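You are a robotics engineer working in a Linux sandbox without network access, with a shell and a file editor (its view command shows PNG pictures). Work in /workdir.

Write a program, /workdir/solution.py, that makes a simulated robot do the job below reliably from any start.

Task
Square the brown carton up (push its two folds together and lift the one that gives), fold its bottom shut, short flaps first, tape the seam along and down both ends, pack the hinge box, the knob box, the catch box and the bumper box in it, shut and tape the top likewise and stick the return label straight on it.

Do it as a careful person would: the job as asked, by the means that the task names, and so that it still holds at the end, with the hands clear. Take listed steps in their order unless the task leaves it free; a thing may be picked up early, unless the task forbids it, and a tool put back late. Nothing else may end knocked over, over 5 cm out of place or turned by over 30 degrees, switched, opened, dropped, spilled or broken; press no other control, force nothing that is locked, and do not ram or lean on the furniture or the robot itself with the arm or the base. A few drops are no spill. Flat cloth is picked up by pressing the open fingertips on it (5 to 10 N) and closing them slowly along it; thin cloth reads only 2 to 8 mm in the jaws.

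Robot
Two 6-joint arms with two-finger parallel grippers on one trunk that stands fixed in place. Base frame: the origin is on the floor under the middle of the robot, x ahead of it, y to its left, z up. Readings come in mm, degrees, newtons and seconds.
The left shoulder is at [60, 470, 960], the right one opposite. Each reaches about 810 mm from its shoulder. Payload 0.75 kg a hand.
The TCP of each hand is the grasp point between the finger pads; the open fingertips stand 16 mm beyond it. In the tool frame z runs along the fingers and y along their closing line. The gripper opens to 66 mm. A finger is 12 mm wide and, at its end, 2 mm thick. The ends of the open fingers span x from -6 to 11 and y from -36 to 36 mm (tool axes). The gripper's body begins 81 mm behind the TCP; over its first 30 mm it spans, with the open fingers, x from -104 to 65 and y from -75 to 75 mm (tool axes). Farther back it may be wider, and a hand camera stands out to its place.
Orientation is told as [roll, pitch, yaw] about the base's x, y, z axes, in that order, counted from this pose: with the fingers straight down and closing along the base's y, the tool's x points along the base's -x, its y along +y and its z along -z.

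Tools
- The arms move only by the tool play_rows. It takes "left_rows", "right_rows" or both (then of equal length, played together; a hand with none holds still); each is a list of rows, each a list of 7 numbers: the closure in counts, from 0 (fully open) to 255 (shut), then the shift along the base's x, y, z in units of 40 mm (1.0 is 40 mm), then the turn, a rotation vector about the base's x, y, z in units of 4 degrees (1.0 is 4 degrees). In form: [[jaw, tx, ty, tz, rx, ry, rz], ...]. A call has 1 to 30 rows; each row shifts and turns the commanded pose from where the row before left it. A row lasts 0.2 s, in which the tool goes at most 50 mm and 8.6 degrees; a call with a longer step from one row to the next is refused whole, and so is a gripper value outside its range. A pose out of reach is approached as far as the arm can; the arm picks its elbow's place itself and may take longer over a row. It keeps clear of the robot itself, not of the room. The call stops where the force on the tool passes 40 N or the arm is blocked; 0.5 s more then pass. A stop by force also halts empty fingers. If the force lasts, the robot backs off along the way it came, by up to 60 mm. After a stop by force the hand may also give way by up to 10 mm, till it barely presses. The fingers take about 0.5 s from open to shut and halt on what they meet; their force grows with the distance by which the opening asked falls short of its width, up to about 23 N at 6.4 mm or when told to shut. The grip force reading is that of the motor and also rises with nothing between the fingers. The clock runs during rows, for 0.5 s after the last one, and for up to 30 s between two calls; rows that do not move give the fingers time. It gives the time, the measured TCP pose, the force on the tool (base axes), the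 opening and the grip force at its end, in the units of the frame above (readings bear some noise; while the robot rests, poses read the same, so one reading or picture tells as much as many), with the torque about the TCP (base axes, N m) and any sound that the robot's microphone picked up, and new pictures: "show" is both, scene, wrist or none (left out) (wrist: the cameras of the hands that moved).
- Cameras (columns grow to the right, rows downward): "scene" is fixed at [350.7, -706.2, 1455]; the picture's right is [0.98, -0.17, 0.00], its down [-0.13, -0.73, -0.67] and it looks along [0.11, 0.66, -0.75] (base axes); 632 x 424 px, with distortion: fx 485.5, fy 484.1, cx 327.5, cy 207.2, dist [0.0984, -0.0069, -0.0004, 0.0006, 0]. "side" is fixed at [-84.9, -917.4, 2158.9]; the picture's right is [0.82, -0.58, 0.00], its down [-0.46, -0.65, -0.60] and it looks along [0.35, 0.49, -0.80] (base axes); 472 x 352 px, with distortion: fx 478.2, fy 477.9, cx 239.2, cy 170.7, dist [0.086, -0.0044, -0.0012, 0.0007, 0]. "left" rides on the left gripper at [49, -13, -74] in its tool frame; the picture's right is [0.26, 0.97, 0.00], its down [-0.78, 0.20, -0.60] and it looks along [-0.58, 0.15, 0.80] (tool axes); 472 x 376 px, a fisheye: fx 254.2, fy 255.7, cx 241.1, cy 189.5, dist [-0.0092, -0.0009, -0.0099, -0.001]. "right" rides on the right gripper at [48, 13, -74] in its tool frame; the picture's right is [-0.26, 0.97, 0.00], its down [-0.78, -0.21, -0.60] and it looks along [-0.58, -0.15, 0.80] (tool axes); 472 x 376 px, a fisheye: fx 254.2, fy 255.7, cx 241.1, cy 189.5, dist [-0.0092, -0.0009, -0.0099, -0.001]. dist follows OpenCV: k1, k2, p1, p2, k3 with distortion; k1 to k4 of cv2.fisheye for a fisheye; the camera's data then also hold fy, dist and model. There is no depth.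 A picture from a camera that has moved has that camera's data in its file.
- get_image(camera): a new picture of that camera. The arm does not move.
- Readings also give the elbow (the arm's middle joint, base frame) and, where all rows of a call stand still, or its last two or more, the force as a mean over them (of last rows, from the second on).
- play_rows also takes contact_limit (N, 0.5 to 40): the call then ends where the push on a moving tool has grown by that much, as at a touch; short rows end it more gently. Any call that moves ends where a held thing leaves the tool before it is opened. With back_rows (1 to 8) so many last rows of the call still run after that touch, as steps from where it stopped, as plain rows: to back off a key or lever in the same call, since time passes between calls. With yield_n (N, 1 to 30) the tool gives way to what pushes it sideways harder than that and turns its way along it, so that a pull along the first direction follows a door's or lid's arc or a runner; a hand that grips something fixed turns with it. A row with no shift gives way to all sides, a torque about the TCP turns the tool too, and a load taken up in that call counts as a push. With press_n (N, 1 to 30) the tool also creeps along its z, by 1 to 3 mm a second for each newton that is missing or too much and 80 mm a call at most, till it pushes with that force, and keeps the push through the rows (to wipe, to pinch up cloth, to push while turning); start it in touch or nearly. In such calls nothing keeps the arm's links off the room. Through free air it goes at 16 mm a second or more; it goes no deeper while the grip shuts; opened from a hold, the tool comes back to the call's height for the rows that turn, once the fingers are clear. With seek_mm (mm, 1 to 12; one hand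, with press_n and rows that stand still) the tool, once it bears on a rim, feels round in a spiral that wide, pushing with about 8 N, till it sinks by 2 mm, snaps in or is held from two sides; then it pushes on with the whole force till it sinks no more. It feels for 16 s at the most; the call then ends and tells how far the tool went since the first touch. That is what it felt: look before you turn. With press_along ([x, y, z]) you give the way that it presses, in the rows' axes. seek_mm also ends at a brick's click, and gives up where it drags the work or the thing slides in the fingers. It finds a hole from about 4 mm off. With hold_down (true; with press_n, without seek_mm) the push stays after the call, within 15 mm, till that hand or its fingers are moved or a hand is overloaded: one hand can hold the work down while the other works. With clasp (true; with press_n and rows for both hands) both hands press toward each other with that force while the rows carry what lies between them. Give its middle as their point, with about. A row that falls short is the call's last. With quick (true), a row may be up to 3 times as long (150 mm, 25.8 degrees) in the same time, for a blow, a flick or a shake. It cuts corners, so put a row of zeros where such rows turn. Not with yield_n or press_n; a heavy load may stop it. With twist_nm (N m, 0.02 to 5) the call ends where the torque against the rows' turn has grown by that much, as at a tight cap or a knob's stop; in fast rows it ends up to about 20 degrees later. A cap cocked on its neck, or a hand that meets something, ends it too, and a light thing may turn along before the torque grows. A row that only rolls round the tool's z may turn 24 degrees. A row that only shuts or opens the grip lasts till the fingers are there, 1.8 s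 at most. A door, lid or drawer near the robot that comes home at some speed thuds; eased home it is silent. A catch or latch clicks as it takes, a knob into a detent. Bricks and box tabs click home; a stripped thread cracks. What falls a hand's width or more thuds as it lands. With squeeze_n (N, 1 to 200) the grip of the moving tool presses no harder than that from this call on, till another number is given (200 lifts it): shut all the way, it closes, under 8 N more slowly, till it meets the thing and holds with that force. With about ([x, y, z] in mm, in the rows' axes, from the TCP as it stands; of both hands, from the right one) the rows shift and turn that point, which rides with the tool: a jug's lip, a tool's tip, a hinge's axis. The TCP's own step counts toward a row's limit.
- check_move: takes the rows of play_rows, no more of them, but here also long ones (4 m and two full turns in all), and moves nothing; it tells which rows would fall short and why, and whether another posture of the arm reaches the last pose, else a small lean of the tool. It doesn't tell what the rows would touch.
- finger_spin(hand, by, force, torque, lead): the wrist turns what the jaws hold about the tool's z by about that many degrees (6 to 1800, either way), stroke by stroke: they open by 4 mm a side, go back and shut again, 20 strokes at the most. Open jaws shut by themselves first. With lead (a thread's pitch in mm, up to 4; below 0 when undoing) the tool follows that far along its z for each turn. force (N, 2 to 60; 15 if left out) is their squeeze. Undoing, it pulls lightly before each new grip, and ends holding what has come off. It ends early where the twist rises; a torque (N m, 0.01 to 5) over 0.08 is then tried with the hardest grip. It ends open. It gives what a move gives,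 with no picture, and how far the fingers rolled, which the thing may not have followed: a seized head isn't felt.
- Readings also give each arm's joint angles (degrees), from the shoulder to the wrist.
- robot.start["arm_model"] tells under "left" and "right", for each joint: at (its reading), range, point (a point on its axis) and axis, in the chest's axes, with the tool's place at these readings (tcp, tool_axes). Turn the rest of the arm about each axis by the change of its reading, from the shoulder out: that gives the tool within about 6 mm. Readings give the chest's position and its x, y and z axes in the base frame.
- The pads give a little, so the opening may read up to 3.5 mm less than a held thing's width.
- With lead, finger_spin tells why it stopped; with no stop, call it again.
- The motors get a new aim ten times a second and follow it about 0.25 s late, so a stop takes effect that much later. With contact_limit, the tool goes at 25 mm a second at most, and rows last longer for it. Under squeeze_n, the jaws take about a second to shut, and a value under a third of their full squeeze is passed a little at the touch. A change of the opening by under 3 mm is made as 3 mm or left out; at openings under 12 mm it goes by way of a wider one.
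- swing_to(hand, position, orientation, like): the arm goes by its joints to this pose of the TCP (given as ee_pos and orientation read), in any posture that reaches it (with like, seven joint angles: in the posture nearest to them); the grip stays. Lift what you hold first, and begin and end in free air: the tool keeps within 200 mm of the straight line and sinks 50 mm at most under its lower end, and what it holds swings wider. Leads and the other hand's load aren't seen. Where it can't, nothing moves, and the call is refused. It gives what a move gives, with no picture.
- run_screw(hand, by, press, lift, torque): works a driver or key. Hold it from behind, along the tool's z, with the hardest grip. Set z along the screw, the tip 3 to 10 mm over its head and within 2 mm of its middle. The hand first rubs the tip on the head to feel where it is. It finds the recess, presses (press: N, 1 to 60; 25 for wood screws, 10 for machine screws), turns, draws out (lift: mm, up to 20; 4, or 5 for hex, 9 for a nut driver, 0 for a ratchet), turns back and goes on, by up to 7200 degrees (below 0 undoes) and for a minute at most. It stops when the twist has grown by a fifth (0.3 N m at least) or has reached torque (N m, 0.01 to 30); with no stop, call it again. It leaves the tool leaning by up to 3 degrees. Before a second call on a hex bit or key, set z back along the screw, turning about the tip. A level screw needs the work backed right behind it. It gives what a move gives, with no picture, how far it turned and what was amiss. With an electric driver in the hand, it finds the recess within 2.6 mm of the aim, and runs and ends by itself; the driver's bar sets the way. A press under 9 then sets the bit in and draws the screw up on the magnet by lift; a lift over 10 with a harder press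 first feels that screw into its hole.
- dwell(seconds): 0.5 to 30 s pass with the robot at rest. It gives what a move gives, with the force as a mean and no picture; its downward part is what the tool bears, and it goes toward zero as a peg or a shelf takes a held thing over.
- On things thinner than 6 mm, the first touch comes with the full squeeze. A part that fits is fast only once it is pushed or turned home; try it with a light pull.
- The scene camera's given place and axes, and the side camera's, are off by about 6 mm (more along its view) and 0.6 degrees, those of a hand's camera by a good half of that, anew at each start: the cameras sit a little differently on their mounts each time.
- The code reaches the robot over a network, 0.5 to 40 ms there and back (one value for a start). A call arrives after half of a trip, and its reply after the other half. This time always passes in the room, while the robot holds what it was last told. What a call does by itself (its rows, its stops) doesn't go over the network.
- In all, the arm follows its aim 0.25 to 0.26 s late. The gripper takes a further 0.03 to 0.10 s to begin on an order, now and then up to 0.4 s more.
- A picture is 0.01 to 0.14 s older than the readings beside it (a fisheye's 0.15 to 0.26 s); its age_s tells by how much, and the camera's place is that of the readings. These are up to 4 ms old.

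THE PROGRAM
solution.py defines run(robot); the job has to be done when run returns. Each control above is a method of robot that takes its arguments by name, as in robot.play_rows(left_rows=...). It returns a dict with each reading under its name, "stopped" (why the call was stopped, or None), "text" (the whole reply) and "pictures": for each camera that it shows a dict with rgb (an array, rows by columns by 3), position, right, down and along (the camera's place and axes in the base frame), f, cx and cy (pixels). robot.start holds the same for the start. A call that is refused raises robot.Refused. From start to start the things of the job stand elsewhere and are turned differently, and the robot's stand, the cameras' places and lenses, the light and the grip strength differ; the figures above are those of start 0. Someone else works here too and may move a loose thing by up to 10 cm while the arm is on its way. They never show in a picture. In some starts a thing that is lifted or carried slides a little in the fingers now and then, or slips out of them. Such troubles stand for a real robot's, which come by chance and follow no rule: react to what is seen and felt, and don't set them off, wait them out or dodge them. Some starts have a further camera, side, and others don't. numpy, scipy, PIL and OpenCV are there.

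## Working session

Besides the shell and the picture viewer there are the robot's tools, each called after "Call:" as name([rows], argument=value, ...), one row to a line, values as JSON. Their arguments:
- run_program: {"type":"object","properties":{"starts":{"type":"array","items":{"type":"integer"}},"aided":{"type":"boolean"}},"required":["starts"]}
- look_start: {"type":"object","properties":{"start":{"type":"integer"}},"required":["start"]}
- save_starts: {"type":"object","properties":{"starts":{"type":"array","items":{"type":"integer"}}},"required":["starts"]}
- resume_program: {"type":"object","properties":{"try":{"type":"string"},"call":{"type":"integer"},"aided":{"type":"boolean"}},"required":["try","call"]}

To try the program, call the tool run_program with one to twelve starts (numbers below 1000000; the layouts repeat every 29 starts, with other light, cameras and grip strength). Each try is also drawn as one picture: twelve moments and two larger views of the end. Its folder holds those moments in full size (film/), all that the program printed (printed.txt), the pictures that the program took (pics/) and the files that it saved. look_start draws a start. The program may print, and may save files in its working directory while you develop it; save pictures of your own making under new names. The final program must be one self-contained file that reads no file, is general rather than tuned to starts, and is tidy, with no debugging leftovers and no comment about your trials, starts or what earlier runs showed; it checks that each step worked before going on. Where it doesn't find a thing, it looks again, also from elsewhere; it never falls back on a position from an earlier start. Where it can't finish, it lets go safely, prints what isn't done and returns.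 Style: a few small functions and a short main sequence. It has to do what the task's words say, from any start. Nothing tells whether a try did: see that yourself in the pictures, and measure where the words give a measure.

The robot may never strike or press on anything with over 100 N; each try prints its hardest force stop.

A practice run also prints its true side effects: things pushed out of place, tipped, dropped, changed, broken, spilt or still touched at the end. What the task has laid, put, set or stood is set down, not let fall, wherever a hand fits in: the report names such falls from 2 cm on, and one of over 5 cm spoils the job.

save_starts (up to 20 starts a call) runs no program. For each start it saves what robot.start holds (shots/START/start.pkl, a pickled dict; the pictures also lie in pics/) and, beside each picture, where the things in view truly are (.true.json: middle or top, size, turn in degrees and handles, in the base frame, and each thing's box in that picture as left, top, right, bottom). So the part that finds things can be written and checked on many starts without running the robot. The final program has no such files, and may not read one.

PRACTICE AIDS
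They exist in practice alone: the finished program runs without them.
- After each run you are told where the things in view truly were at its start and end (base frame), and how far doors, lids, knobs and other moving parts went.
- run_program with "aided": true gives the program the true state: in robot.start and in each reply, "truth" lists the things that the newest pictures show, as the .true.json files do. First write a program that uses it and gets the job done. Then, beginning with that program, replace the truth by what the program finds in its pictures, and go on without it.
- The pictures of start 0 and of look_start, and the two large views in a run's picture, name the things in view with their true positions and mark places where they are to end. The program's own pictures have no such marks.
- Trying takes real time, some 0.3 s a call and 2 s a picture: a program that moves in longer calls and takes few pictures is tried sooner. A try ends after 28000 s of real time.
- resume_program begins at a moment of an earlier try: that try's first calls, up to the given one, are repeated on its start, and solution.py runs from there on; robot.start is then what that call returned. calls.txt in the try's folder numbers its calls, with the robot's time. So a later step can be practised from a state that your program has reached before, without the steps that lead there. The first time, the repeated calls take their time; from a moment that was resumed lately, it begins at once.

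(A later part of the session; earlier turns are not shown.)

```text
Trying again: a move was stopped: stopped in row 4 (right hand): the force on the tool passed its limit at 40 N (the readings are from after the stop); the commanded pose is now the measured one.
Gave up because a move was stopped: stopped in row 5 (right hand): the force on the tool passed its limit at 40 N (the readings are from after the stop); the commanded pose is now the measured one. Not done: shut and tape the top, stick the label on.

start 30: the program ran to its end; ended at 1014 s after 550 calls; force stops 0; side effects: none; picture: runs/117_start30/film.png
truly, at the start (base frame, mm): brown carton middle [450.0, -135.0, 742.0], turned -90.0 degrees; hinge box middle [319.0, 89.0, 755.0], turned -163.0 degrees; brown carton inside top [405.0, -135.0, 818.0], turned -90.0 degrees; knob box middle [313.0, 219.0, 760.0], turned -121.0 degrees; catch box middle [469.0, 25.0, 754.0], turned 173.0 degrees; bumper box middle [478.0, 203.0, 752.0], turned 130.0 degrees; return label middle [570.0, 155.0, 815.0], turned -90.0 degrees; brown carton back bottom flap middle [361.0, -285.0, 751.0], turned to 0.0 degrees (shut 90.0, open 0.0); brown carton front bottom flap middle [361.0, -135.0, 742.0], turned to 0.0 degrees (shut 90.0, open 0.0); brown carton left bottom flap middle [365.0, -100.0, 748.0], turned to 0.0 degrees (shut 90.0, open 0.0); brown carton back wall middle [450.0, -285.0, 751.0], turned to 178.0 degrees (shut 90.0, open 0.0); brown carton right bottom flap middle [365.0, -320.0, 744.0], turned to -0.0 degrees (shut 90.0, open 0.0); brown carton left wall middle [450.0, -100.0, 748.0], turned to 2.0 degrees (shut 90.0, open 0.0); brown carton right wall middle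 [450.0, -320.0, 744.0], turned to 2.0 degrees (shut 90.0, open 0.0); brown carton back top flap middle [539.0, -285.0, 751.0], turned to 0.0 degrees (shut 90.0, open 0.0); brown carton front top flap middle [539.0, -135.0, 742.0], turned to 0.0 degrees (shut 90.0, open 0.0)
truly, at the end (base frame, mm): brown carton middle [460.0, -133.0, 792.0], turned -49.0 degrees; return label middle [434.0, -163.0, 845.0], turned -137.0 degrees; brown carton back top flap middle [376.0, -212.0, 843.0], turned to 89.9 degrees (shut 90.0, open 0.0); brown carton right top flap middle [452.0, -241.0, 839.0], turned to 90.0 degrees (shut 90.0, open 0.0); brown carton back wall middle [347.0, -237.0, 792.0], turned to 91.3 degrees (shut 90.0, open 0.0); brown carton right wall middle [478.0, -269.0, 792.0], turned to 88.6 degrees (shut 90.0, open 0.0); brown carton front top flap middle [432.0, -158.0, 843.0], turned to 90.3 degrees (shut 90.0, open 0.0); brown carton left top flap middle [356.0, -129.0, 839.0], turned to 90.0 degrees (shut 90.0, open 0.0); blue tape gun middle [478.0, -526.0, 769.0], turned 9.0 degrees; brown carton left wall middle [330.0, -101.0, 792.0], turned to 88.6 degrees (shut 90.0, open 0.0); label feeder middle [596.0, 155.0, 777.0], turned -90.0 degrees
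truly, parts that move: brown carton back bottom flap turns from 90 (shut) to 0 (open) degrees: 0 at the start, -9.8 to 90.9 on the way, 90 at the end; brown carton front bottom flap turns from 90 (shut) to 0 (open) degrees: 0 at the start, -0.9 to 90.9 on the way, 90 at the end; brown carton left bottom flap turns from 90 (shut) to 0 (open) degrees: 0 at the start, 0 to 160.8 on the way, 89.7 at the end; brown carton back wall turns from 90 (shut) to 0 (open) degrees: 178 at the start, 45 to 178 on the way, 91.3 at the end; brown carton right bottom flap turns from 90 (shut) to 0 (open) degrees: -0 at the start, -0 to 158.6 on the way, 89.7 at the end; brown carton left wall turns from 90 (shut) to 0 (open) degrees: 2 at the start, 2 to 135 on the way, 88.6 at the end; brown carton right wall turns from 90 (shut) to 0 (open) degrees: 2 at the start, 2 to 135 on the way, 88.6 at the end; brown carton back top flap turns from 90 (shut) to 0 (open) degrees: 0 at the start, -3.1 to 90.4 on the way, 89.9 at the end
The carton is packed, taped and labelled.

start 32: the program ran to its end; ended at 1089 s after 592 calls; force stops 0; side effects: none; picture: runs/117_start32/film.png
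truly, at the start (base frame, mm): brown carton middle [450.0, -135.0, 742.0], turned -90.0 degrees; hinge box middle [304.0, 26.0, 755.0], turned 94.0 degrees; brown carton inside top [405.0, -135.0, 818.0], turned -90.0 degrees; knob box middle [441.0, 60.0, 760.0], turned -18.0 degrees; catch box middle [573.0, 20.0, 754.0], turned 36.0 degrees; bumper box middle [307.0, 229.0, 752.0], turned 110.0 degrees; return label middle [570.0, 155.0, 815.0], turned -90.0 degrees; brown carton left bottom flap middle [365.0, -100.0, 748.0], turned to 0.0 degrees (shut 90.0, open 0.0); brown carton front bottom flap middle [361.0, -135.0, 742.0], turned to 0.0 degrees (shut 90.0, open 0.0); brown carton left wall middle [450.0, -100.0, 748.0], turned to 2.0 degrees (shut 90.0, open 0.0); brown carton back bottom flap middle [361.0, -285.0, 751.0], turned to 0.0 degrees (shut 90.0, open 0.0); brown carton back wall middle [450.0, -285.0, 751.0], turned to 178.0 degrees (shut 90.0, open 0.0); brown carton right bottom flap middle [365.0, -320.0, 744.0], turned to -0.0 degrees (shut 90.0, open 0.0); brown carton left top flap middle [535.0, -100.0, 748.0], turned to 0.0 degrees (shut 90.0, open 0.0); brown carton front top flap middle [539.0, -135.0, 742.0], turned to 0.0 degrees (shut 90.0, open 0.0); brown carton right wall middle [450.0, -320.0, 744.0], turned to 2.0 degrees (shut 90.0, open 0.0)
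truly, at the end (base frame, mm): brown carton middle [455.0, -136.0, 792.0], turned -49.0 degrees; return label middle [427.0, -167.0, 845.0], turned -137.0 degrees; brown carton back top flap middle [371.0, -216.0, 843.0], turned to 90.0 degrees (shut 90.0, open 0.0); brown carton right top flap middle [446.0, -245.0, 839.0], turned to 90.0 degrees (shut 90.0, open 0.0); brown carton back wall middle [342.0, -241.0, 792.0], turned to 92.3 degrees (shut 90.0, open 0.0); brown carton right wall middle [471.0, -273.0, 792.0], turned to 87.7 degrees (shut 90.0, open 0.0); brown carton front top flap middle [426.0, -161.0, 843.0], turned to 90.3 degrees (shut 90.0, open 0.0); brown carton left top flap middle [351.0, -132.0, 839.0], turned to 90.0 degrees (shut 90.0, open 0.0); blue tape gun middle [474.0, -525.0, 769.0], turned 9.0 degrees; brown carton left wall middle [325.0, -104.0, 792.0], turned to 87.7 degrees (shut 90.0, open 0.0); label feeder middle [596.0, 155.0, 777.0], turned -90.0 degrees
truly, parts that move: brown carton left bottom flap turns from 90 (shut) to 0 (open) degrees: 0 at the start, 0 to 158.5 on the way, 89.7 at the end; brown carton front bottom flap turns from 90 (shut) to 0 (open) degrees: 0 at the start, -1.4 to 91 on the way, 90 at the end; brown carton left wall turns from 90 (shut) to 0 (open) degrees: 2 at the start, 2 to 135 on the way, 87.7 at the end; brown carton back bottom flap turns from 90 (shut) to 0 (open) degrees: 0 at the start, -10.5 to 91 on the way, 90 at the end; brown carton back wall turns from 90 (shut) to 0 (open) degrees: 178 at the start, 45 to 178 on the way, 92.3 at the end; brown carton right bottom flap turns from 90 (shut) to 0 (open) degrees: -0 at the start, -0 to 159 on the way, 89.7 at the end; brown carton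 left top flap turns from 90 (shut) to 0 (open) degrees: 0 at the start, 0 to 146.3 on the way, 90 at the end; brown carton front top flap turns from 90 (shut) to 0 (open) degrees: 0 at the start, -90.4 to 90.3 on the way, 90.3 at the end
The carton is packed, taped and labelled.

start 33: the program ran to its end; ended at 1104 s after 599 calls; force stops 0; side effects: none; picture: runs/117_start33/film.png
truly, at the start (base frame, mm): brown carton middle [422.0, -201.0, 742.0], turned -81.0 degrees; hinge box middle [344.0, 6.0, 755.0], turned -166.0 degrees; brown carton inside top [378.0, -208.0, 818.0], turned -81.0 degrees; knob box middle [459.0, 131.0, 760.0], turned -70.0 degrees; catch box middle [465.0, -20.0, 754.0], turned -64.0 degrees; bumper box middle [576.0, -27.0, 752.0], turned 15.0 degrees; return label middle [562.0, 148.0, 815.0], turned -88.0 degrees; brown carton front bottom flap middle [334.0, -215.0, 742.0], turned to 0.0 degrees (shut 90.0, open 0.0); brown carton left bottom flap middle [332.0, -179.0, 748.0], turned to 0.0 degrees (shut 90.0, open 0.0); brown carton back bottom flap middle [358.0, -363.0, 751.0], turned to 0.0 degrees (shut 90.0, open 0.0); brown carton back wall middle [446.0, -349.0, 751.0], turned to 178.0 degrees (shut 90.0, open 0.0); brown carton left wall middle [416.0, -166.0, 748.0], turned to 2.0 degrees (shut 90.0, open 0.0); brown carton right bottom flap middle [367.0, -397.0, 744.0], turned to -0.0 degrees (shut 90.0, open 0.0); brown carton right wall middle [451.0, -384.0, 744.0], turned to 2.0 degrees (shut 90.0, open 0.0); brown carton front top flap middle [510.0, -187.0, 742.0], turned to 0.0 degrees (shut 90.0, open 0.0); brown carton left top flap middle [500.0, -153.0, 748.0], turned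 to 0.0 degrees (shut 90.0, open 0.0)
truly, at the end (base frame, mm): brown carton middle [455.0, -140.0, 792.0], turned -50.0 degrees; return label middle [426.0, -168.0, 845.0], turned -139.0 degrees; brown carton back top flap middle [369.0, -217.0, 843.0], turned to 89.9 degrees (shut 90.0, open 0.0); brown carton right top flap middle [444.0, -248.0, 839.0], turned to 90.1 degrees (shut 90.0, open 0.0); brown carton back wall middle [340.0, -242.0, 792.0], turned to 91.7 degrees (shut 90.0, open 0.0); brown carton right wall middle [469.0, -277.0, 792.0], turned to 88.3 degrees (shut 90.0, open 0.0); brown carton front top flap middle [425.0, -164.0, 843.0], turned to 90.3 degrees (shut 90.0, open 0.0); brown carton left top flap middle [351.0, -134.0, 839.0], turned to 90.0 degrees (shut 90.0, open 0.0); brown carton left wall middle [325.0, -105.0, 792.0], turned to 88.3 degrees (shut 90.0, open 0.0); blue tape gun middle [487.0, -619.0, 769.0], turned 5.0 degrees; label feeder middle [588.0, 149.0, 777.0], turned -88.0 degrees
truly, parts that move: brown carton front bottom flap turns from 90 (shut) to 0 (open) degrees: 0 at the start, -1 to 90.7 on the way, 90 at the end; brown carton left bottom flap turns from 90 (shut) to 0 (open) degrees: 0 at the start, 0 to 159.2 on the way, 89.7 at the end; brown carton back bottom flap turns from 90 (shut) to 0 (open) degrees: 0 at the start, -11.9 to 90.7 on the way, 90 at the end; brown carton back wall turns from 90 (shut) to 0 (open) degrees: 178 at the start, 45 to 178 on the way, 91.7 at the end; brown carton left wall turns from 90 (shut) to 0 (open) degrees: 2 at the start, 2 to 135 on the way, 88.3 at the end; brown carton right bottom flap turns from 90 (shut) to 0 (open) degrees: -0 at the start, -0 to 161.3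 on the way, 89.7 at the end; brown carton right wall turns from 90 (shut) to 0 (open) degrees: 2 at the start, 2 to 135 on the way, 88.3 at the end; brown carton front top flap turns from 90 (shut) to 0 (open) degrees: 0 at the start, -89 to 90.4 on the way, 90.3 at the end
The carton is packed, taped and labelled.

start 34: the program ran to its end; ended at 1545 s after 870 calls; force stops 0; side effects: none; picture: runs/117_start34/film.png
truly, at the start (base frame, mm): brown carton middle [434.0, -287.0, 742.0], turned -83.0 degrees; hinge box middle [326.0, -13.0, 755.0], turned 159.0 degrees; brown carton inside top [390.0, -292.0, 818.0], turned -83.0 degrees; knob box middle [405.0, 160.0, 760.0], turned 106.0 degrees; catch box middle [443.0, -32.0, 754.0], turned 75.0 degrees; bumper box middle [586.0, -101.0, 752.0], turned 124.0 degrees; return label middle [535.0, 50.0, 815.0], turned -90.0 degrees; brown carton left bottom flap middle [346.0, -261.0, 748.0], turned to 0.0 degrees (shut 90.0, open 0.0); brown carton front bottom flap middle [346.0, -297.0, 742.0], turned to 0.0 degrees (shut 90.0, open 0.0); brown carton left wall middle [430.0, -252.0, 748.0], turned to 2.0 degrees (shut 90.0, open 0.0); brown carton back bottom flap middle [363.0, -446.0, 751.0], turned to 0.0 degrees (shut 90.0, open 0.0); brown carton left top flap middle [515.0, -242.0, 748.0], turned to 0.0 degrees (shut 90.0, open 0.0); brown carton back wall middle [452.0, -435.0, 751.0], turned to 178.0 degrees (shut 90.0, open 0.0); brown carton front top flap middle [522.0, -276.0, 742.0], turned to 0.0 degrees (shut 90.0, open 0.0); brown carton right bottom flap middle [371.0, -480.0, 744.0], turned to -0.0 degrees (shut 90.0, open 0.0); brown carton right wall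 middle [456.0, -471.0, 744.0], turned to 2.0 degrees (shut 90.0, open 0.0)
truly, at the end (base frame, mm): brown carton middle [456.0, -145.0, 792.0], turned -52.0 degrees; return label middle [429.0, -176.0, 845.0], turned -141.0 degrees; brown carton back top flap middle [369.0, -220.0, 843.0], turned to 89.9 degrees (shut 90.0, open 0.0); brown carton right top flap middle [442.0, -253.0, 839.0], turned to 90.0 degrees (shut 90.0, open 0.0); brown carton back wall middle [339.0, -244.0, 792.0], turned to 92.2 degrees (shut 90.0, open 0.0); brown carton right wall middle [466.0, -283.0, 792.0], turned to 87.8 degrees (shut 90.0, open 0.0); brown carton front top flap middle [426.0, -168.0, 843.0], turned to 90.3 degrees (shut 90.0, open 0.0); brown carton left top flap middle [353.0, -135.0, 839.0], turned to 90.0 degrees (shut 90.0, open 0.0); brown carton left wall middle [329.0, -106.0, 792.0], turned to 87.8 degrees (shut 90.0, open 0.0); label feeder middle [562.0, 50.0, 777.0], turned -90.0 degrees; blue tape gun middle [485.0, -677.0, 769.0], turned 8.0 degrees
truly, parts that move: brown carton left bottom flap turns from 90 (shut) to 0 (open) degrees: 0 at the start, -1.5 to 161.3 on the way, 89.7 at the end; brown carton front bottom flap turns from 90 (shut) to 0 (open) degrees: 0 at the start, -0.2 to 90.8 on the way, 90 at the end; brown carton left wall turns from 90 (shut) to 0 (open) degrees: 2 at the start, 2 to 134 on the way, 87.8 at the end; brown carton back bottom flap turns from 90 (shut) to 0 (open) degrees: 0 at the start, -12.2 to 90.8 on the way, 90 at the end; brown carton left top flap turns from 90 (shut) to 0 (open) degrees: 0 at the start, 0 to 146.3 on the way, 90 at the end; brown carton back wall turns from 90 (shut) to 0 (open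) degrees: 178 at the start, 46 to 178 on the way, 92.2 at the end; brown carton front top flap turns from 90 (shut) to 0 (open) degrees: 0 at the start, -90.3 to 90.3 on the way, 90.3 at the end; brown carton right bottom flap turns from 90 (shut) to 0 (open) degrees: -0 at the start, -0.8 to 162 on the way, 89.7 at the end
Trying again: the tape is not seen all along the seam and down both ends.
Trying again: the tape is not seen all along the seam and down both ends.
Trying again: the tape is not seen all along the seam and down both ends.
Gave up because a move was stopped: out of reach. Not done: stick the label on.

start 35: the program ran to its end; ended at 750 s after 428 calls; force stops 0; side effects: none; picture: runs/117_start35/film.png
truly, at the start (base frame, mm): brown carton middle [493.0, -78.0, 742.0], turned -79.0 degrees; hinge box middle [391.0, 192.0, 755.0], turned 93.0 degrees; brown carton inside top [450.0, -86.0, 818.0], turned -79.0 degrees; knob box middle [530.0, 343.0, 760.0], turned -116.0 degrees; catch box middle [477.0, 127.0, 754.0], turned 36.0 degrees; bumper box middle [597.0, 144.0, 752.0], turned -108.0 degrees; return label middle [637.0, 261.0, 815.0], turned -75.0 degrees; brown carton left bottom flap middle [404.0, -59.0, 748.0], turned to 0.0 degrees (shut 90.0, open 0.0); brown carton front bottom flap middle [406.0, -94.0, 742.0], turned to 0.0 degrees (shut 90.0, open 0.0); brown carton back bottom flap middle [434.0, -242.0, 751.0], turned to 0.0 degrees (shut 90.0, open 0.0); brown carton left wall middle [487.0, -43.0, 748.0], turned to 2.0 degrees (shut 90.0, open 0.0); brown carton right bottom flap middle [444.0, -275.0, 744.0], turned to -0.0 degrees (shut 90.0, open 0.0); brown carton back wall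 middle [521.0, -225.0, 751.0], turned to 178.0 degrees (shut 90.0, open 0.0); brown carton right wall middle [528.0, -260.0, 744.0], turned to 2.0 degrees (shut 90.0, open 0.0); brown carton left top flap middle [570.0, -28.0, 748.0], turned to 0.0 degrees (shut 90.0, open 0.0); brown carton front top flap middle [581.0, -61.0, 742.0], turned to 0.0 degrees (shut 90.0, open 0.0)
truly, at the end (base frame, mm): brown carton middle [336.0, -132.0, 866.0], turned -46.0 degrees; hinge box middle [391.0, 192.0, 755.0], turned 93.0 degrees; brown carton inside top [391.0, -78.0, 911.0], turned -46.0 degrees; knob box middle [530.0, 343.0, 760.0], turned -116.0 degrees; catch box middle [347.0, 287.0, 754.0], turned -90.0 degrees; bumper box middle [423.0, 349.0, 752.0], turned -90.0 degrees; return label middle [637.0, 261.0, 815.0], turned -75.0 degrees; brown carton right bottom flap middle [446.0, -133.0, 909.0], turned to 95.9 degrees (shut 90.0, open 0.0); brown carton front bottom flap middle [363.0, -105.0, 917.0], turned to 90.5 degrees (shut 90.0, open 0.0); brown carton right wall middle [471.0, -161.0, 866.0], turned to 87.4 degrees (shut 90.0, open 0.0); brown carton left wall middle [316.0, 0.0, 866.0], turned to 87.4 degrees (shut 90.0, open 0.0); brown carton front top flap middle [337.0, -131.0, 778.0], turned to 1.0 degrees (shut 90.0, open 0.0); brown carton right top flap middle [471.0, -161.0, 782.0], turned to -0.0 degrees (shut 90.0, open 0.0); brown carton left bottom flap middle [341.0, -29.0, 909.0], turned to 96.1 degrees (shut 90.0, open 0.0); brown carton back bottom flap middle [424.0, -56.0, 917.0], turned to 90.4 degrees (shut 90.0, open 0.0); blue tape gun middle [601.0, -468.0, 769.0], turned 38.0 degrees
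truly, parts that move: brown carton left bottom flap turns from 90 (shut) to 0 (open) degrees: 0 at the start, 0 to 158.3 on the way, 96.1 at the end; brown carton front bottom flap turns from 90 (shut) to 0 (open) degrees: 0 at the start, -1.5 to 90.6 on the way, 90.5 at the end; brown carton back bottom flap turns from 90 (shut) to 0 (open) degrees: 0 at the start, -9.5 to 90.5 on the way, 90.4 at the end; brown carton left wall turns from 90 (shut) to 0 (open) degrees: 2 at the start, 2 to 131.8 on the way, 87.4 at the end; brown carton right bottom flap turns from 90 (shut) to 0 (open) degrees: -0 at the start, -0.3 to 158.3 on the way, 95.9 at the end; brown carton back wall turns from 90 (shut) to 0 (open) degrees: 178 at the start, 48.2 to 178 on the way, 92.6 at the end; brown carton right wall turns from 90 (shut) to 0 (open) degrees: 2 at the start, 2 to 87.6 on the way, 87.4 at the end; brown carton left top flap turns from 90 (shut) to 0 (open) degrees: 0 at the start, 0 to 0 on the way, -0 at the end
Trying again: the tape is not seen all along the seam and down both ends.
Trying again: the tape is not seen all along the seam and down both ends.
Trying again: the tape does not stick.
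Gave up because the tape broke. Not done: shut and tape the bottom, turn it over, pack the boxes, shut and tape the top, stick the label on.

start 39: the program ran to its end; ended at 1065 s after 591 calls; force stops 0; side effects: none; picture: runs/117_start39/film.png
truly, at the start (base frame, mm): brown carton middle [469.0, -246.0, 742.0], turned -76.0 degrees; hinge box middle [306.0, 23.0, 755.0], turned -85.0 degrees; brown carton inside top [426.0, -256.0, 818.0], turned -76.0 degrees; knob box middle [341.0, 195.0, 760.0], turned 67.0 degrees; catch box middle [407.0, 23.0, 754.0], turned -140.0 degrees; bumper box middle [451.0, -78.0, 752.0], turned 165.0 degrees; return label middle [520.0, 148.0, 815.0], turned -111.0 degrees; brown carton left bottom flap middle [379.0, -231.0, 748.0], turned to 0.0 degrees (shut 90.0, open 0.0); brown carton front bottom flap middle [383.0, -266.0, 742.0], turned to 0.0 degrees (shut 90.0, open 0.0); brown carton left wall middle [461.0, -211.0, 748.0], turned to 2.0 degrees (shut 90.0, open 0.0); brown carton back bottom flap middle [418.0, -412.0, 751.0], turned to 0.0 degrees (shut 90.0, open 0.0); brown carton back wall middle [505.0, -391.0, 751.0], turned to 178.0 degrees (shut 90.0, open 0.0); brown carton left top flap middle [544.0, -191.0, 748.0], turned to 0.0 degrees (shut 90.0, open 0.0); brown carton front top flap middle [556.0, -225.0, 742.0], turned to 0.0 degrees (shut 90.0, open 0.0); brown carton right bottom flap middle [430.0, -445.0, 744.0], turned to -0.0 degrees (shut 90.0, open 0.0); brown carton right wall middle [513.0, -426.0, 744.0], turned to 2.0 degrees (shut 90.0, open 0.0)
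truly, at the end (base frame, mm): brown carton middle [457.0, -140.0, 792.0], turned -49.0 degrees; return label middle [435.0, -168.0, 845.0], turned -138.0 degrees; brown carton back top flap middle [371.0, -218.0, 843.0], turned to 89.9 degrees (shut 90.0, open 0.0); brown carton right top flap middle [448.0, -247.0, 839.0], turned to 90.0 degrees (shut 90.0, open 0.0); brown carton back wall middle [343.0, -243.0, 792.0], turned to 91.0 degrees (shut 90.0, open 0.0); brown carton right wall middle [474.0, -275.0, 792.0], turned to 89.0 degrees (shut 90.0, open 0.0); brown carton front top flap middle [428.0, -165.0, 843.0], turned to 90.3 degrees (shut 90.0, open 0.0); brown carton left top flap middle [351.0, -136.0, 839.0], turned to 90.0 degrees (shut 90.0, open 0.0); brown carton back bottom flap middle [371.0, -218.0, 742.0], turned to 90.0 degrees (shut 90.0, open 0.0); brown carton left wall middle [326.0, -107.0, 792.0], turned to 89.0 degrees (shut 90.0, open 0.0); label feeder middle [544.0, 139.0, 777.0], turned -111.0 degrees; blue tape gun middle [498.0, -674.0, 769.0], turned 20.0 degrees
truly, parts that move: brown carton left bottom flap turns from 90 (shut) to 0 (open) degrees: 0 at the start, 0 to 159.1 on the way, 90 at the end; brown carton front bottom flap turns from 90 (shut) to 0 (open) degrees: 0 at the start, -1.5 to 90.9 on the way, 90 at the end; brown carton left wall turns from 90 (shut) to 0 (open) degrees: 2 at the start, 2 to 135 on the way, 89 at the end; brown carton back bottom flap turns from 90 (shut) to 0 (open) degrees: 0 at the start, -11.1 to 90.9 on the way, 90 at the end; brown carton back wall turns from 90 (shut) to 0 (open) degrees: 178 at the start, 45 to 178 on the way, 91 at the end; brown carton left top flap turns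 from 90 (shut) to 0 (open) degrees: 0 at the start, 0 to 146.4 on the way, 90 at the end; brown carton front top flap turns from 90 (shut) to 0 (open) degrees: 0 at the start, -90.2 to 90.4 on the way, 90.3 at the end; brown carton right bottom flap turns from 90 (shut) to 0 (open) degrees: -0 at the start, -1.9 to 156.1 on the way, 89.7 at the end
The carton is packed, taped and labelled.
```

```bash
cd /workdir; for s in 27 28; do echo == $s; W=170 ./lg.sh 117_start$s; done; cat s/2see.py
```

```text
== 27
== runs/117_start27
  #14_5 box knob None err False 0.40/70 
  #28_13 box knob None err False 0.42/70 
  #42_21 box knob None err False 0.46/60 
Gave up because not all things were found on the table. Not done: find the things, clear the work place, square the carton, stand it bottom up, shut and tape the bottom, 
== 28
== runs/117_start28
  #14_1 flat  471,-307,-86 err 0,6,0 0.80/1610 
  #14_2 box catch 516,-38,101 err 0,8,0 0.78/133 
  #14_3 box bumper None err False 0.60/99 
  #14_5 box knob None err False 0.59/92 
  #28_10 box catch 517,-38,102 err 1,8,1 0.76/125 
  #28_11 box bumper None err False 0.55/77 
  #28_13 box knob None err False 0.58/106 
  #28_15 gun  571,-578,21 err 6,9,0 0.78/236 
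  #28_16 feeder  620,101,-73 err -3,8,0 0.48/59 
  #42_18 box catch None err False 0.55/75 
  #42_19 box bumper None err False 0.52/64 
  #42_20 box hinge 410,-35,64 err 3,9,1 0.79/139 
  #42_21 box knob None err False 0.57/104 
  #42_23 gun  573,-578,21 err 8,9,0 0.75/188 
Gave up because not all things were found on the table. Not done: find the things, clear the work place, square the carton, stand it bottom up, shut and tape the bottom, 


# ---------------------------------------------------------------- pictures

# Each paint's typical log(red / green) and log(blue / green), once the picture is balanced on the table's colour.
PAINTS = {"table": [(-.29, 0), (-.21, -.01)], "dark": [(0, 0), (-.06, .08), (.05, -.09)], "card": [(.19, -.28), (.26, -.41)],
          "orange": [(.4, -.53), (.42, -.8)], "yellow": [(.21, -.95), (.18, -.68)], "red": [(.7, -.08)], "blue": [(-.4, .42), (-.22, .3)],
          "green": [(-.47, -.35), (-.28, -.2)], "grass": [(0, -.33), (-.03, -.6), (-.04, -.82), (.08, -.48)], "white": []}
CARD = ("card", "orange")
CAMERAS = ("left", "right", "scene", "side")


class Calibration:
    """For each camera, the error of its mounting (shift, turn) and the zero errors of the six joints that carry it."""

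    def __init__(self):
        self.errors, self.balance = np.zeros((4, 12)), {}
        on_hand, fixed = [2.5] * 3 + [0.3] * 3 + [1, 0.8, 1, 2.5, 2, 2.5], [5] * 3 + [0.5] * 3 + [1] * 6
        self.trust = np.diag(vec(*on_hand * 2, *fixed * 2) ** -2)

    def of(self, camera):
        return self.errors[CAMERAS.index(camera)]


def paint_map(rgb, camera, balances):
    """The index of each pixel's paint."""
    level = np.log(cv2.GaussianBlur(rgb, (0, 0), 0.7) + 4)
    tone = np.dstack([level[..., 0] - level[..., 1], level[..., 2] - level[..., 1], level.mean(-1)])
    table = tone[(tone[..., 0] < -0.17) & (abs(tone[..., 1]) < 0.16) & (tone[..., 2] > 3.8)]
    if len(table) > 6000:
        balances[camera] = np.median(table, axis=0) + (0.29, 0, 0)
    tone -= balances.get(camera, vec(0, 0, 4.7))
    kinds, samples = zip(*[(i, s) for i, paint in enumerate(PAINTS.values()) for s in paint])
    paint = np.uint8(kinds)[np.argmin([(tone[..., 0] - a) ** 2 + (tone[..., 1] - b) ** 2 for a, b in samples], axis=0)]
    paint[(paint == 1) & (tone[..., 2] > 0.05)] = len(PAINTS) - 1
    paint[rgb.max(-1) < 22] = 1
    return paint


class View:
    """A picture and its camera, which is fixed or rides on a hand whose pose was read."""

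    def __init__(self, camera, data, calibration, read=None):
        self.camera, self.data, self.calibration, self.read = camera, data, calibration, read
        self.rgb = np.float32(data["rgb"])
        self.paint = paint_map(self.rgb, camera, calibration.balance)
        p, R = read or (np.zeros(3), np.eye(3))
        self.mount = (data["position"] - p) @ R, R.T @ np.column_stack([data[k] for k in ("right", "down", "along")])

    def shows(self, paints, hiding=("dark",)):
        """1 where the picture has one of the paints, 0 where something may hide them, else -1."""
        return np.float32([1 if name in paints else 0 if name in hiding else -1 for name in PAINTS])[self.paint]

    def place(self, errors=None):
        errors = self.calibration.of(self.camera) if errors is None else errors
        p, R = nudged(self.camera, *self.read, errors[6:]) if self.read else (np.zeros(3), np.eye(3))
        return p + R @ (self.mount[0] + errors[:3]), R @ self.mount[1] @ spun(errors[3:6])

    def pixels(self, points, errors=None):
        origin, axes = self.place(errors)
        x, y, z = np.moveaxis((points - origin) @ axes, -1, 0)
        k = self.data["dist"]
        if self.data["model"] == "fisheye":
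            r = np.hypot(x, y) + 1e-9
            angle = np.arctan2(r, z)
            scale = angle / r * np.polyval([*k[3::-1], 1], np.minimum(angle, 1.2) ** 2)
        else:
            z = np.maximum(z, 1)
            scale = np.polyval([k[4], k[1], k[0], 1], np.minimum((x * x + y * y) / z / z, 1.5)) / z
        return np.stack([self.data["f"] * x * scale + self.data["cx"], self.data["fy"] * y * scale + self.data["cy"]], -1)


def sample(image, pixels, smooth=cv2.INTER_NEAREST):
    return cv2.remap(image, np.float32(pixels), None, smooth)


def rim(faces, count=12):
    """Points round each four-cornered face."""
    return faces[:, :, None] + (np.arange(count) + 0.5)[:, None] / count * (np.roll(faces, -1, 1) - faces)[:, :, None]


def cover(view, pixels):
    mask = np.zeros(view.paint.shape, np.uint8)
    for face in pixels:
        cv2.fillPoly(mask, [np.int32(8 * np.clip(face.reshape(-1, 2), -3000, 3000))], 1, shift=3)
    return mask


def match(view, evidence, pixels, reach):
    """The points of a thing's outline that have an edge of the picture within reach: their numbers, normals, edge places and
    weights. Last, how much outline lies on an edge, and how much is in plain sight."""
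    mask, along = cover(view, pixels), np.gradient(pixels, axis=2).reshape(-1, 2)
    pixels, step = pixels.reshape(-1, 2), np.linalg.norm(along, axis=1)
    normal = along[:, ::-1] * (1, -1) / (step[:, None] + 1e-9)
    outward = np.diff(np.int8(sample(mask, pixels[:, None] + vec(2.5, -2.5)[:, None] * normal[:, None])))[:, 0]
    which = np.flatnonzero(outward * (pixels > 4).all(1) * (pixels < vec(*mask.shape[::-1]) - 5).all(1))
    if not len(which):
        return which, normal[which], pixels[which], step[which], np.zeros(2)
    normal, offsets = normal[which] * outward[which, None], np.arange(-reach - 4.0, reach + 5)
    lines = pixels[which, None] + offsets[:, None] * normal[:, None]
    seen = sample(evidence, lines)
    edge = cv2.filter2D(seen, -1, vec(1, 1, 1, 0, 0, 0, -1, -1, -1)[None] / 6) > 0.8
    nearest = offsets[np.argmin(np.where(edge, abs(offsets), 99), axis=1)]
    slope = np.linalg.norm(np.gradient(sample(view.rgb, lines, cv2.INTER_LINEAR), axis=1), axis=2)
    weight = slope ** 4 * edge * (abs(offsets - nearest[:, None]) < 4) + 1e-9
    shift, found, share = weight @ offsets / weight.sum(1), edge.any(1), np.minimum(step[which], 12) / 12
    agrees = found & (abs(shift) < 2.5)
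    plain = agrees | (seen[:, [reach, -reach - 1]] != 0).all(1)
    return which[found], normal[found], (pixels[which] + shift[:, None] * normal)[found], share[found], vec(share @ agrees, share @ plain)


def slopes_of(view, outlines, errors, found):
    """How far each matched point misses its edge, and how that changes with the shape's parameters and the camera's errors."""
    which, normal, edges = found[:3]
    miss = lambda points, errors: ((view.pixels(points.reshape(-1, 3)[which], errors) - edges) * normal).sum(1)
    base = miss(outlines[0], errors)
    changed = [miss(points, errors) for points in outlines[1:]] + [miss(outlines[0], errors + 0.01 * e) for e in np.eye(12)]
    return base, (np.array(changed) - base).T / 0.01


class Fit:
    """A shape's parameters, fitted to its outline in some views together with the calibration and a little play in each view."""

    def __init__(self, shape, guess, doubt, views, evidence, reaches=(30, 22, 14, 8, 5, 5)):
        self.calibration, n = views[0].calibration, len(guess)
        prior = np.r_[guess, self.calibration.errors.ravel(), np.zeros(6 * len(views))]
        trust = block_diag(np.diag((vec(*doubt) + 1e-3) ** -2), self.calibration.trust, np.diag(np.tile([1.0] * 3 + [16] * 3, len(views))))
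        spread = np.zeros((len(views), 12, len(prior)))
        for i, view in enumerate(views):
            spread[i, :, n + 12 * CAMERAS.index(view.camera):][:, :12] = np.eye(12)
            spread[i, :6, n + 48 + 6 * i:][:, :6] = np.eye(6)
        x = prior.copy()
        for reach in reaches:
            outlines = [rim(shape(*x[:n] + 0.01 * e)) for e in np.eye(n + 1, n, -1)]
            found = [match(view, seen, view.pixels(outlines[0], to @ x), reach) for view, seen, to in zip(views, evidence, spread)]
            parts = [slopes_of(view, outlines, to @ x, f) for view, to, f in zip(views, spread, found)]
            slopes = np.vstack([s @ np.vstack([np.eye(n, len(x)), to]) for (_, s), to in zip(parts, spread)])
            base, share, step = np.concatenate([b for b, _ in parts]), np.concatenate([f[3] for f in found]), np.zeros(len(x))
            for _ in range(6):
                weighted = slopes.T * share / 6 / (1 + ((base + slopes @ step) / (0.3 * reach)) ** 2) ** 2
                step = -np.linalg.solve(weighted @ slopes + trust, weighted @ base + trust @ (x - prior))
            x += step
        covariance = np.linalg.inv(weighted @ slopes + trust)
        self.values, self.doubt = x[:n], np.sqrt(np.diag(covariance))[:n]
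        self.errors, self.covariance = x[n:n + 48].reshape(4, 12), covariance[n:n + 48, n:n + 48]
        self.agreed, self.plain = sum(f[4] for f in found)
        self.score, self.share = 2 * self.agreed - self.plain, self.agreed / (self.plain + 1)

    def learn(self):
        self.calibration.errors, self.calibration.trust = self.errors, np.linalg.inv(self.covariance)


def scan(shape, guess, span, turns, views, evidence, cell=5):
    """Likely poses of a shape, best first: its shadow as cast from each camera is slid over that picture's plan of the table."""
    faces = shape(*guess)
    level, half = faces[..., 2].mean(), int(1.6 * abs(faces[..., :2] - guess[:2]).max() / cell) + 4
    steps = cell * np.arange(-(span // cell) - half, span // cell + half + 1)
    grid = np.dstack(np.broadcast_arrays(guess[0] + steps, guess[1] + steps[:, None], level))
    plans, found = [sample(seen, view.pixels(grid)) for view, seen in zip(views, evidence)], []
    for by in turns:
        pose, score = guess + by * np.eye(len(guess))[2], 0
        faces = shape(*pose)
        for view, plan in zip(views, plans):
            eye, mask = view.place()[0], np.zeros((2 * half + 1,) * 2, np.float32)
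            shadow = eye + (faces - eye) * (eye[2] - level) / np.maximum(eye[2] - faces[..., 2:], 20)
            for face in (shadow[..., :2] - guess[:2]) / cell + half:
                cv2.fillPoly(mask, [np.int32(8 * face)], 1, shift=3)
            ring = cv2.dilate(mask, np.ones((7, 7))) - mask
            score = score + cv2.matchTemplate(plan, mask - ring * np.float32(min(1, mask.sum() / (ring.sum() + 1))), cv2.TM_CCORR)
        _, best, _, place = cv2.minMaxLoc(score)
        pose[:2] += cell * (vec(*place) - span // cell)
        found.append((best, pose))
    return [pose for _, pose in sorted(found, key=lambda f: -f[0])]


def find(shape, paints, guess, views, span, turns, doubt=(), hiding=("dark",), reaches=(14, 10, 7, 5, 5), tries=2):
    """The best fit of a shape of these paints within span of the guess."""
    stressed = [view.shows(paints[:1], (*hiding, *paints)) for view in views]
    starts = scan(shape, vec(*guess), span, turns, views, [np.maximum(seen, (1 + 2 * ("white" in paints[1:])) * seen) for seen in stressed])
    evidence = [view.shows(paints, hiding) for view in views]
    return max((Fit(shape, pose, (30, 30, 20, *doubt), views, evidence, reaches) for pose in starts[:tries]), key=lambda fit: fit.score)


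# ---------------------------------------------------------------- the things' shapes

def block(F, s, w, z):
    """The six faces of a block that spans these ranges in a frame."""
    corners = np.array([F.at(a, b, c) for a in s for b in w for c in z])
    return corners[[[0, 1, 3, 2], [4, 5, 7, 6], [0, 1, 5, 4], [2, 3, 7, 6], [0, 2, 6, 4], [1, 3, 7, 5]]]


def box_shape(length, width, height):
    return lambda x, y, yaw, z=0.0: block(Frame(x, y, yaw), (-length / 2, length / 2), (-width / 2, width / 2), (z, z + height))


def flat_carton(x, y, yaw):
    F = Frame(x, y, yaw)
    return np.concatenate([block(F, (-186, 35), (-127, 127), (0, 4)), block(F, (35, 186), (-123, 123), (2, 6)),
                           block(F, (-186, -35), (-123, 123), (6, 10)), block(F, (-35, 186), (-127, 127), (9, 12.5))])


def lying_carton(x, y, yaw, angle, end):
    """The carton on its front wall, with its short walls raised by an angle and its far end at w = end."""
    F = Frame(x, y, yaw)
    ring = [(-113 + 226 * i + 155 * k * cos(angle), 157 * k * sin(angle)) for i, k in ((0, 0), (1, 0), (1, 1), (0, 1))]
    walls = [[F.at(s, w, z) for (s, z), w in ((a, end), (b, end), (b, -126), (a, -126))] for a, b in zip(ring, ring[1:] + ring[:1])]
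    return np.array(walls + [[F.at(s, end, z) for s, z in ring]] * int(end < 100))


def upright_carton(x, y, yaw, skew, top, near, far, left, right):
    """The carton with the rim of its walls at the height top, and its four upper flaps folded in by these angles."""
    F = Frame(x, y, yaw)
    F.v = heading(yaw + 90 + skew)
    faces = [*block(F, (-113.5, 113.5), (-78.5, 78.5), (0, top))]
    for side, angle, short in ((-1, near, left), (1, far, right)):
        w, z = side * (77.5 - 76 * sin(angle)), top + 1 + 76 * cos(angle)
        faces.append([F.at(-110, side * 77.5, top), F.at(110, side * 77.5, top), F.at(110, w, z), F.at(-110, w, z)])
        s, z = side * (112.5 - 76 * sin(short)), top - 3 + 76 * cos(short)
        faces.append([F.at(side * 112.5, -74, top - 3), F.at(side * 112.5, 74, top - 3), F.at(s, 74, z), F.at(s, -74, z)])
    return np.array(faces)


def label_shape(z):
    return lambda x, y, yaw: block(Frame(x, y, yaw), (-38, 38), (-57, 57), (z, z))[5:]


# The tape gun's blue handle and hub, from the middle of its roller, in the axes that it has lying on the table.
SECTION = [(25.8, -15), (40.8, -15), (44.3, -11.5), (44.3, 11.5), (40.8, 15), (25.8, 15), (22.3, 11.5), (22.3, -11.5)]
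HANDLE = np.array([[(x0, *a), (x0, *b), (x1, *b), (x1, *a)] for a, b in zip(SECTION, SECTION[1:] + SECTION[:1])
                   for x0, x1 in ((-296.5, -240), (-240, -166.5))])
HUB = np.array([[(38 * cos(a + b) - 107, 38 * sin(a + b) + 59.5, 24) for b in (0, 30, 180, 210)] for a in range(0, 180, 30)])


def lying_gun(side):
    """The gun with its roll up (side 1) or, after a fall, down (side -1)."""
    parts = (np.vstack([HANDLE, HUB * (1, 1, side)]) + (141.5, -51, 1)) * (1, side, side) @ turn((0, 1, 0), 5 * min(side, 0)).T
    return lambda x, y, yaw: Frame(x, y, yaw).at(0, 0, 28 + side) + parts @ turn(UP, yaw).T
```

```bash
cd /workdir; ls runs/117_start27/pics | head -40; cat mont.py vis.py; python3 mont.py v/a.png 4 0.9 $(ls runs/117_start27/pics/*.png | head -12)
```

```text
000_left.json
000_left.png
000_right.json
000_right.png
000_scene.json
000_scene.png
000_side.json
000_side.png
002_left.json
002_left.png
003_right.json
003_right.png
006_left.json
006_left.png
007_right.json
007_right.png
009_left.json
009_left.png
010_right.json
010_right.png
013_left.json
013_left.png
014_right.json
014_right.png
015_scene.json
015_scene.png
016_side.json
016_side.png
019_left.json
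019_left.png
020_right.json
020_right.png
022_left.json
022_left.png
023_right.json
023_right.png
026_left.json
026_left.png
027_right.json
027_right.png
import sys,cv2,numpy as np,glob
# mont.py out cols scale files...   (hand pictures are turned upright)
out,cols,sc=sys.argv[1],int(sys.argv[2]),float(sys.argv[3]); fs=sys.argv[4:]
ims=[]
for f in fs:
    im=cv2.imread(f)
    if im is None: continue
    if 'left' in f.split('/')[-1] or 'right' in f.split('/')[-1]: im=cv2.rotate(im,cv2.ROTATE_180)
    im=cv2.resize(im,None,fx=sc,fy=sc,interpolation=cv2.INTER_CUBIC if sc>1 else cv2.INTER_AREA)
    cv2.putText(im,f.split('/')[-1][:-4],(3,14),0,0.5,(0,0,0),3);cv2.putText(im,f.split('/')[-1][:-4],(3,14),0,0.5,(0,255,255),1)
    ims.append(im)
H=max(i.shape[0] for i in ims);W=max(i.shape[1] for i in ims)
ims=[cv2.copyMakeBorder(i,0,H-i.shape[0],0,W-i.shape[1],0) for i in ims]
while len(ims)%cols: ims.append(ims[0]*0)
cv2.imwrite(out,np.vstack([np.hstack(ims[i:i+cols]) for i in range(0,len(ims),cols)]))
import glob,json,pickle,time
exec(''.join(open(f).read() for f in sorted(glob.glob('/workdir/s/[0-8]*.py'))))
from geo import loadpic,start
from geo import truth as shot_truth
np.set_printoptions(precision=1,suppress=True,linewidth=200)
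CAM={'left':vec(49,-13,-74),'right':vec(48,13,-74)}
CAX={'left':np.array([[.26,.97,0],[-.78,.2,-.6],[-.58,.15,.8]]),'right':np.array([[-.26,.97,0],[-.78,-.21,-.6],[-.58,-.15,.8]])}
def as_view(n,c,cal):
    c={k:(np.array(x) if isinstance(x,list) else x) for k,x in c.items()}; read=None
    if n in CAM:
        U,_,Vt=np.linalg.svd(np.array([c[k] for k in ('right','down','along')]).T@CAX[n]); R=U@Vt; read=(c['position']-R@CAM[n],R)
    return View(n,c,cal,read)
def load(f,cal): return as_view(f[:-4].split('_')[-1],loadpic(f),cal)
COL=np.uint8([(0,128,128),(30,30,30),(170,120,70),(255,120,0),(255,255,0),(255,0,0),(0,0,255),(0,200,0),(100,130,30),(255,255,255)])
def draw(v,faces,errors=None,paint=False,k=1.5,crop=None):
    im=cv2.resize(COL[v.paint] if paint else np.uint8(v.rgb),None,fx=k,fy=k,interpolation=cv2.INTER_NEAREST if paint else cv2.INTER_CUBIC)
    if faces is not None:
        px=v.pixels(rim(faces),errors).reshape(-1,2)
        for p in px:
            if abs(p).max()<2000: cv2.circle(im,(int((p[0]+.5)*k),int((p[1]+.5)*k)),1 if k>1.2 else 0,(255,0,255),-1)
        if crop:
            c=np.clip(np.median(px,0)*k-crop/2,0,np.maximum(vec(*im.shape[1::-1])-crop,0)).astype(int); im=im[c[1]:c[1]+crop,c[0]:c[0]+crop]
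    return im
def sheet(ims,cols,f='v/a.png'):
    h=max(i.shape[0] for i in ims); w=max(i.shape[1] for i in ims); out=np.zeros((h*-(-len(ims)//cols),w*cols,3),np.uint8)
    for n,i in enumerate(ims): out[n//cols*h:n//cols*h+i.shape[0],n%cols*w:n%cols*w+i.shape[1]]=i
    cv2.imwrite(f,out[:,:,::-1])
def true_flat(T):
    t=T['brown carton back wall']; u=unit(np.cross(UP,t['axis'])); u*=-np.sign(u[1]); c=vec(*t['centre'])-75*u; return vec(*c[:2],bearing(u))
_p=print
exec(open('/workdir/d/dev.py').read()); print=_p; say=_p
np.set_printoptions(precision=1,suppress=True,linewidth=200)
def survey_data(s,run='068'):
    V,K=loads(open(f'/workdir/runs/{run}_start{s}/views.bin','rb').read()); return V,{**shot_truth(s),**K}
```

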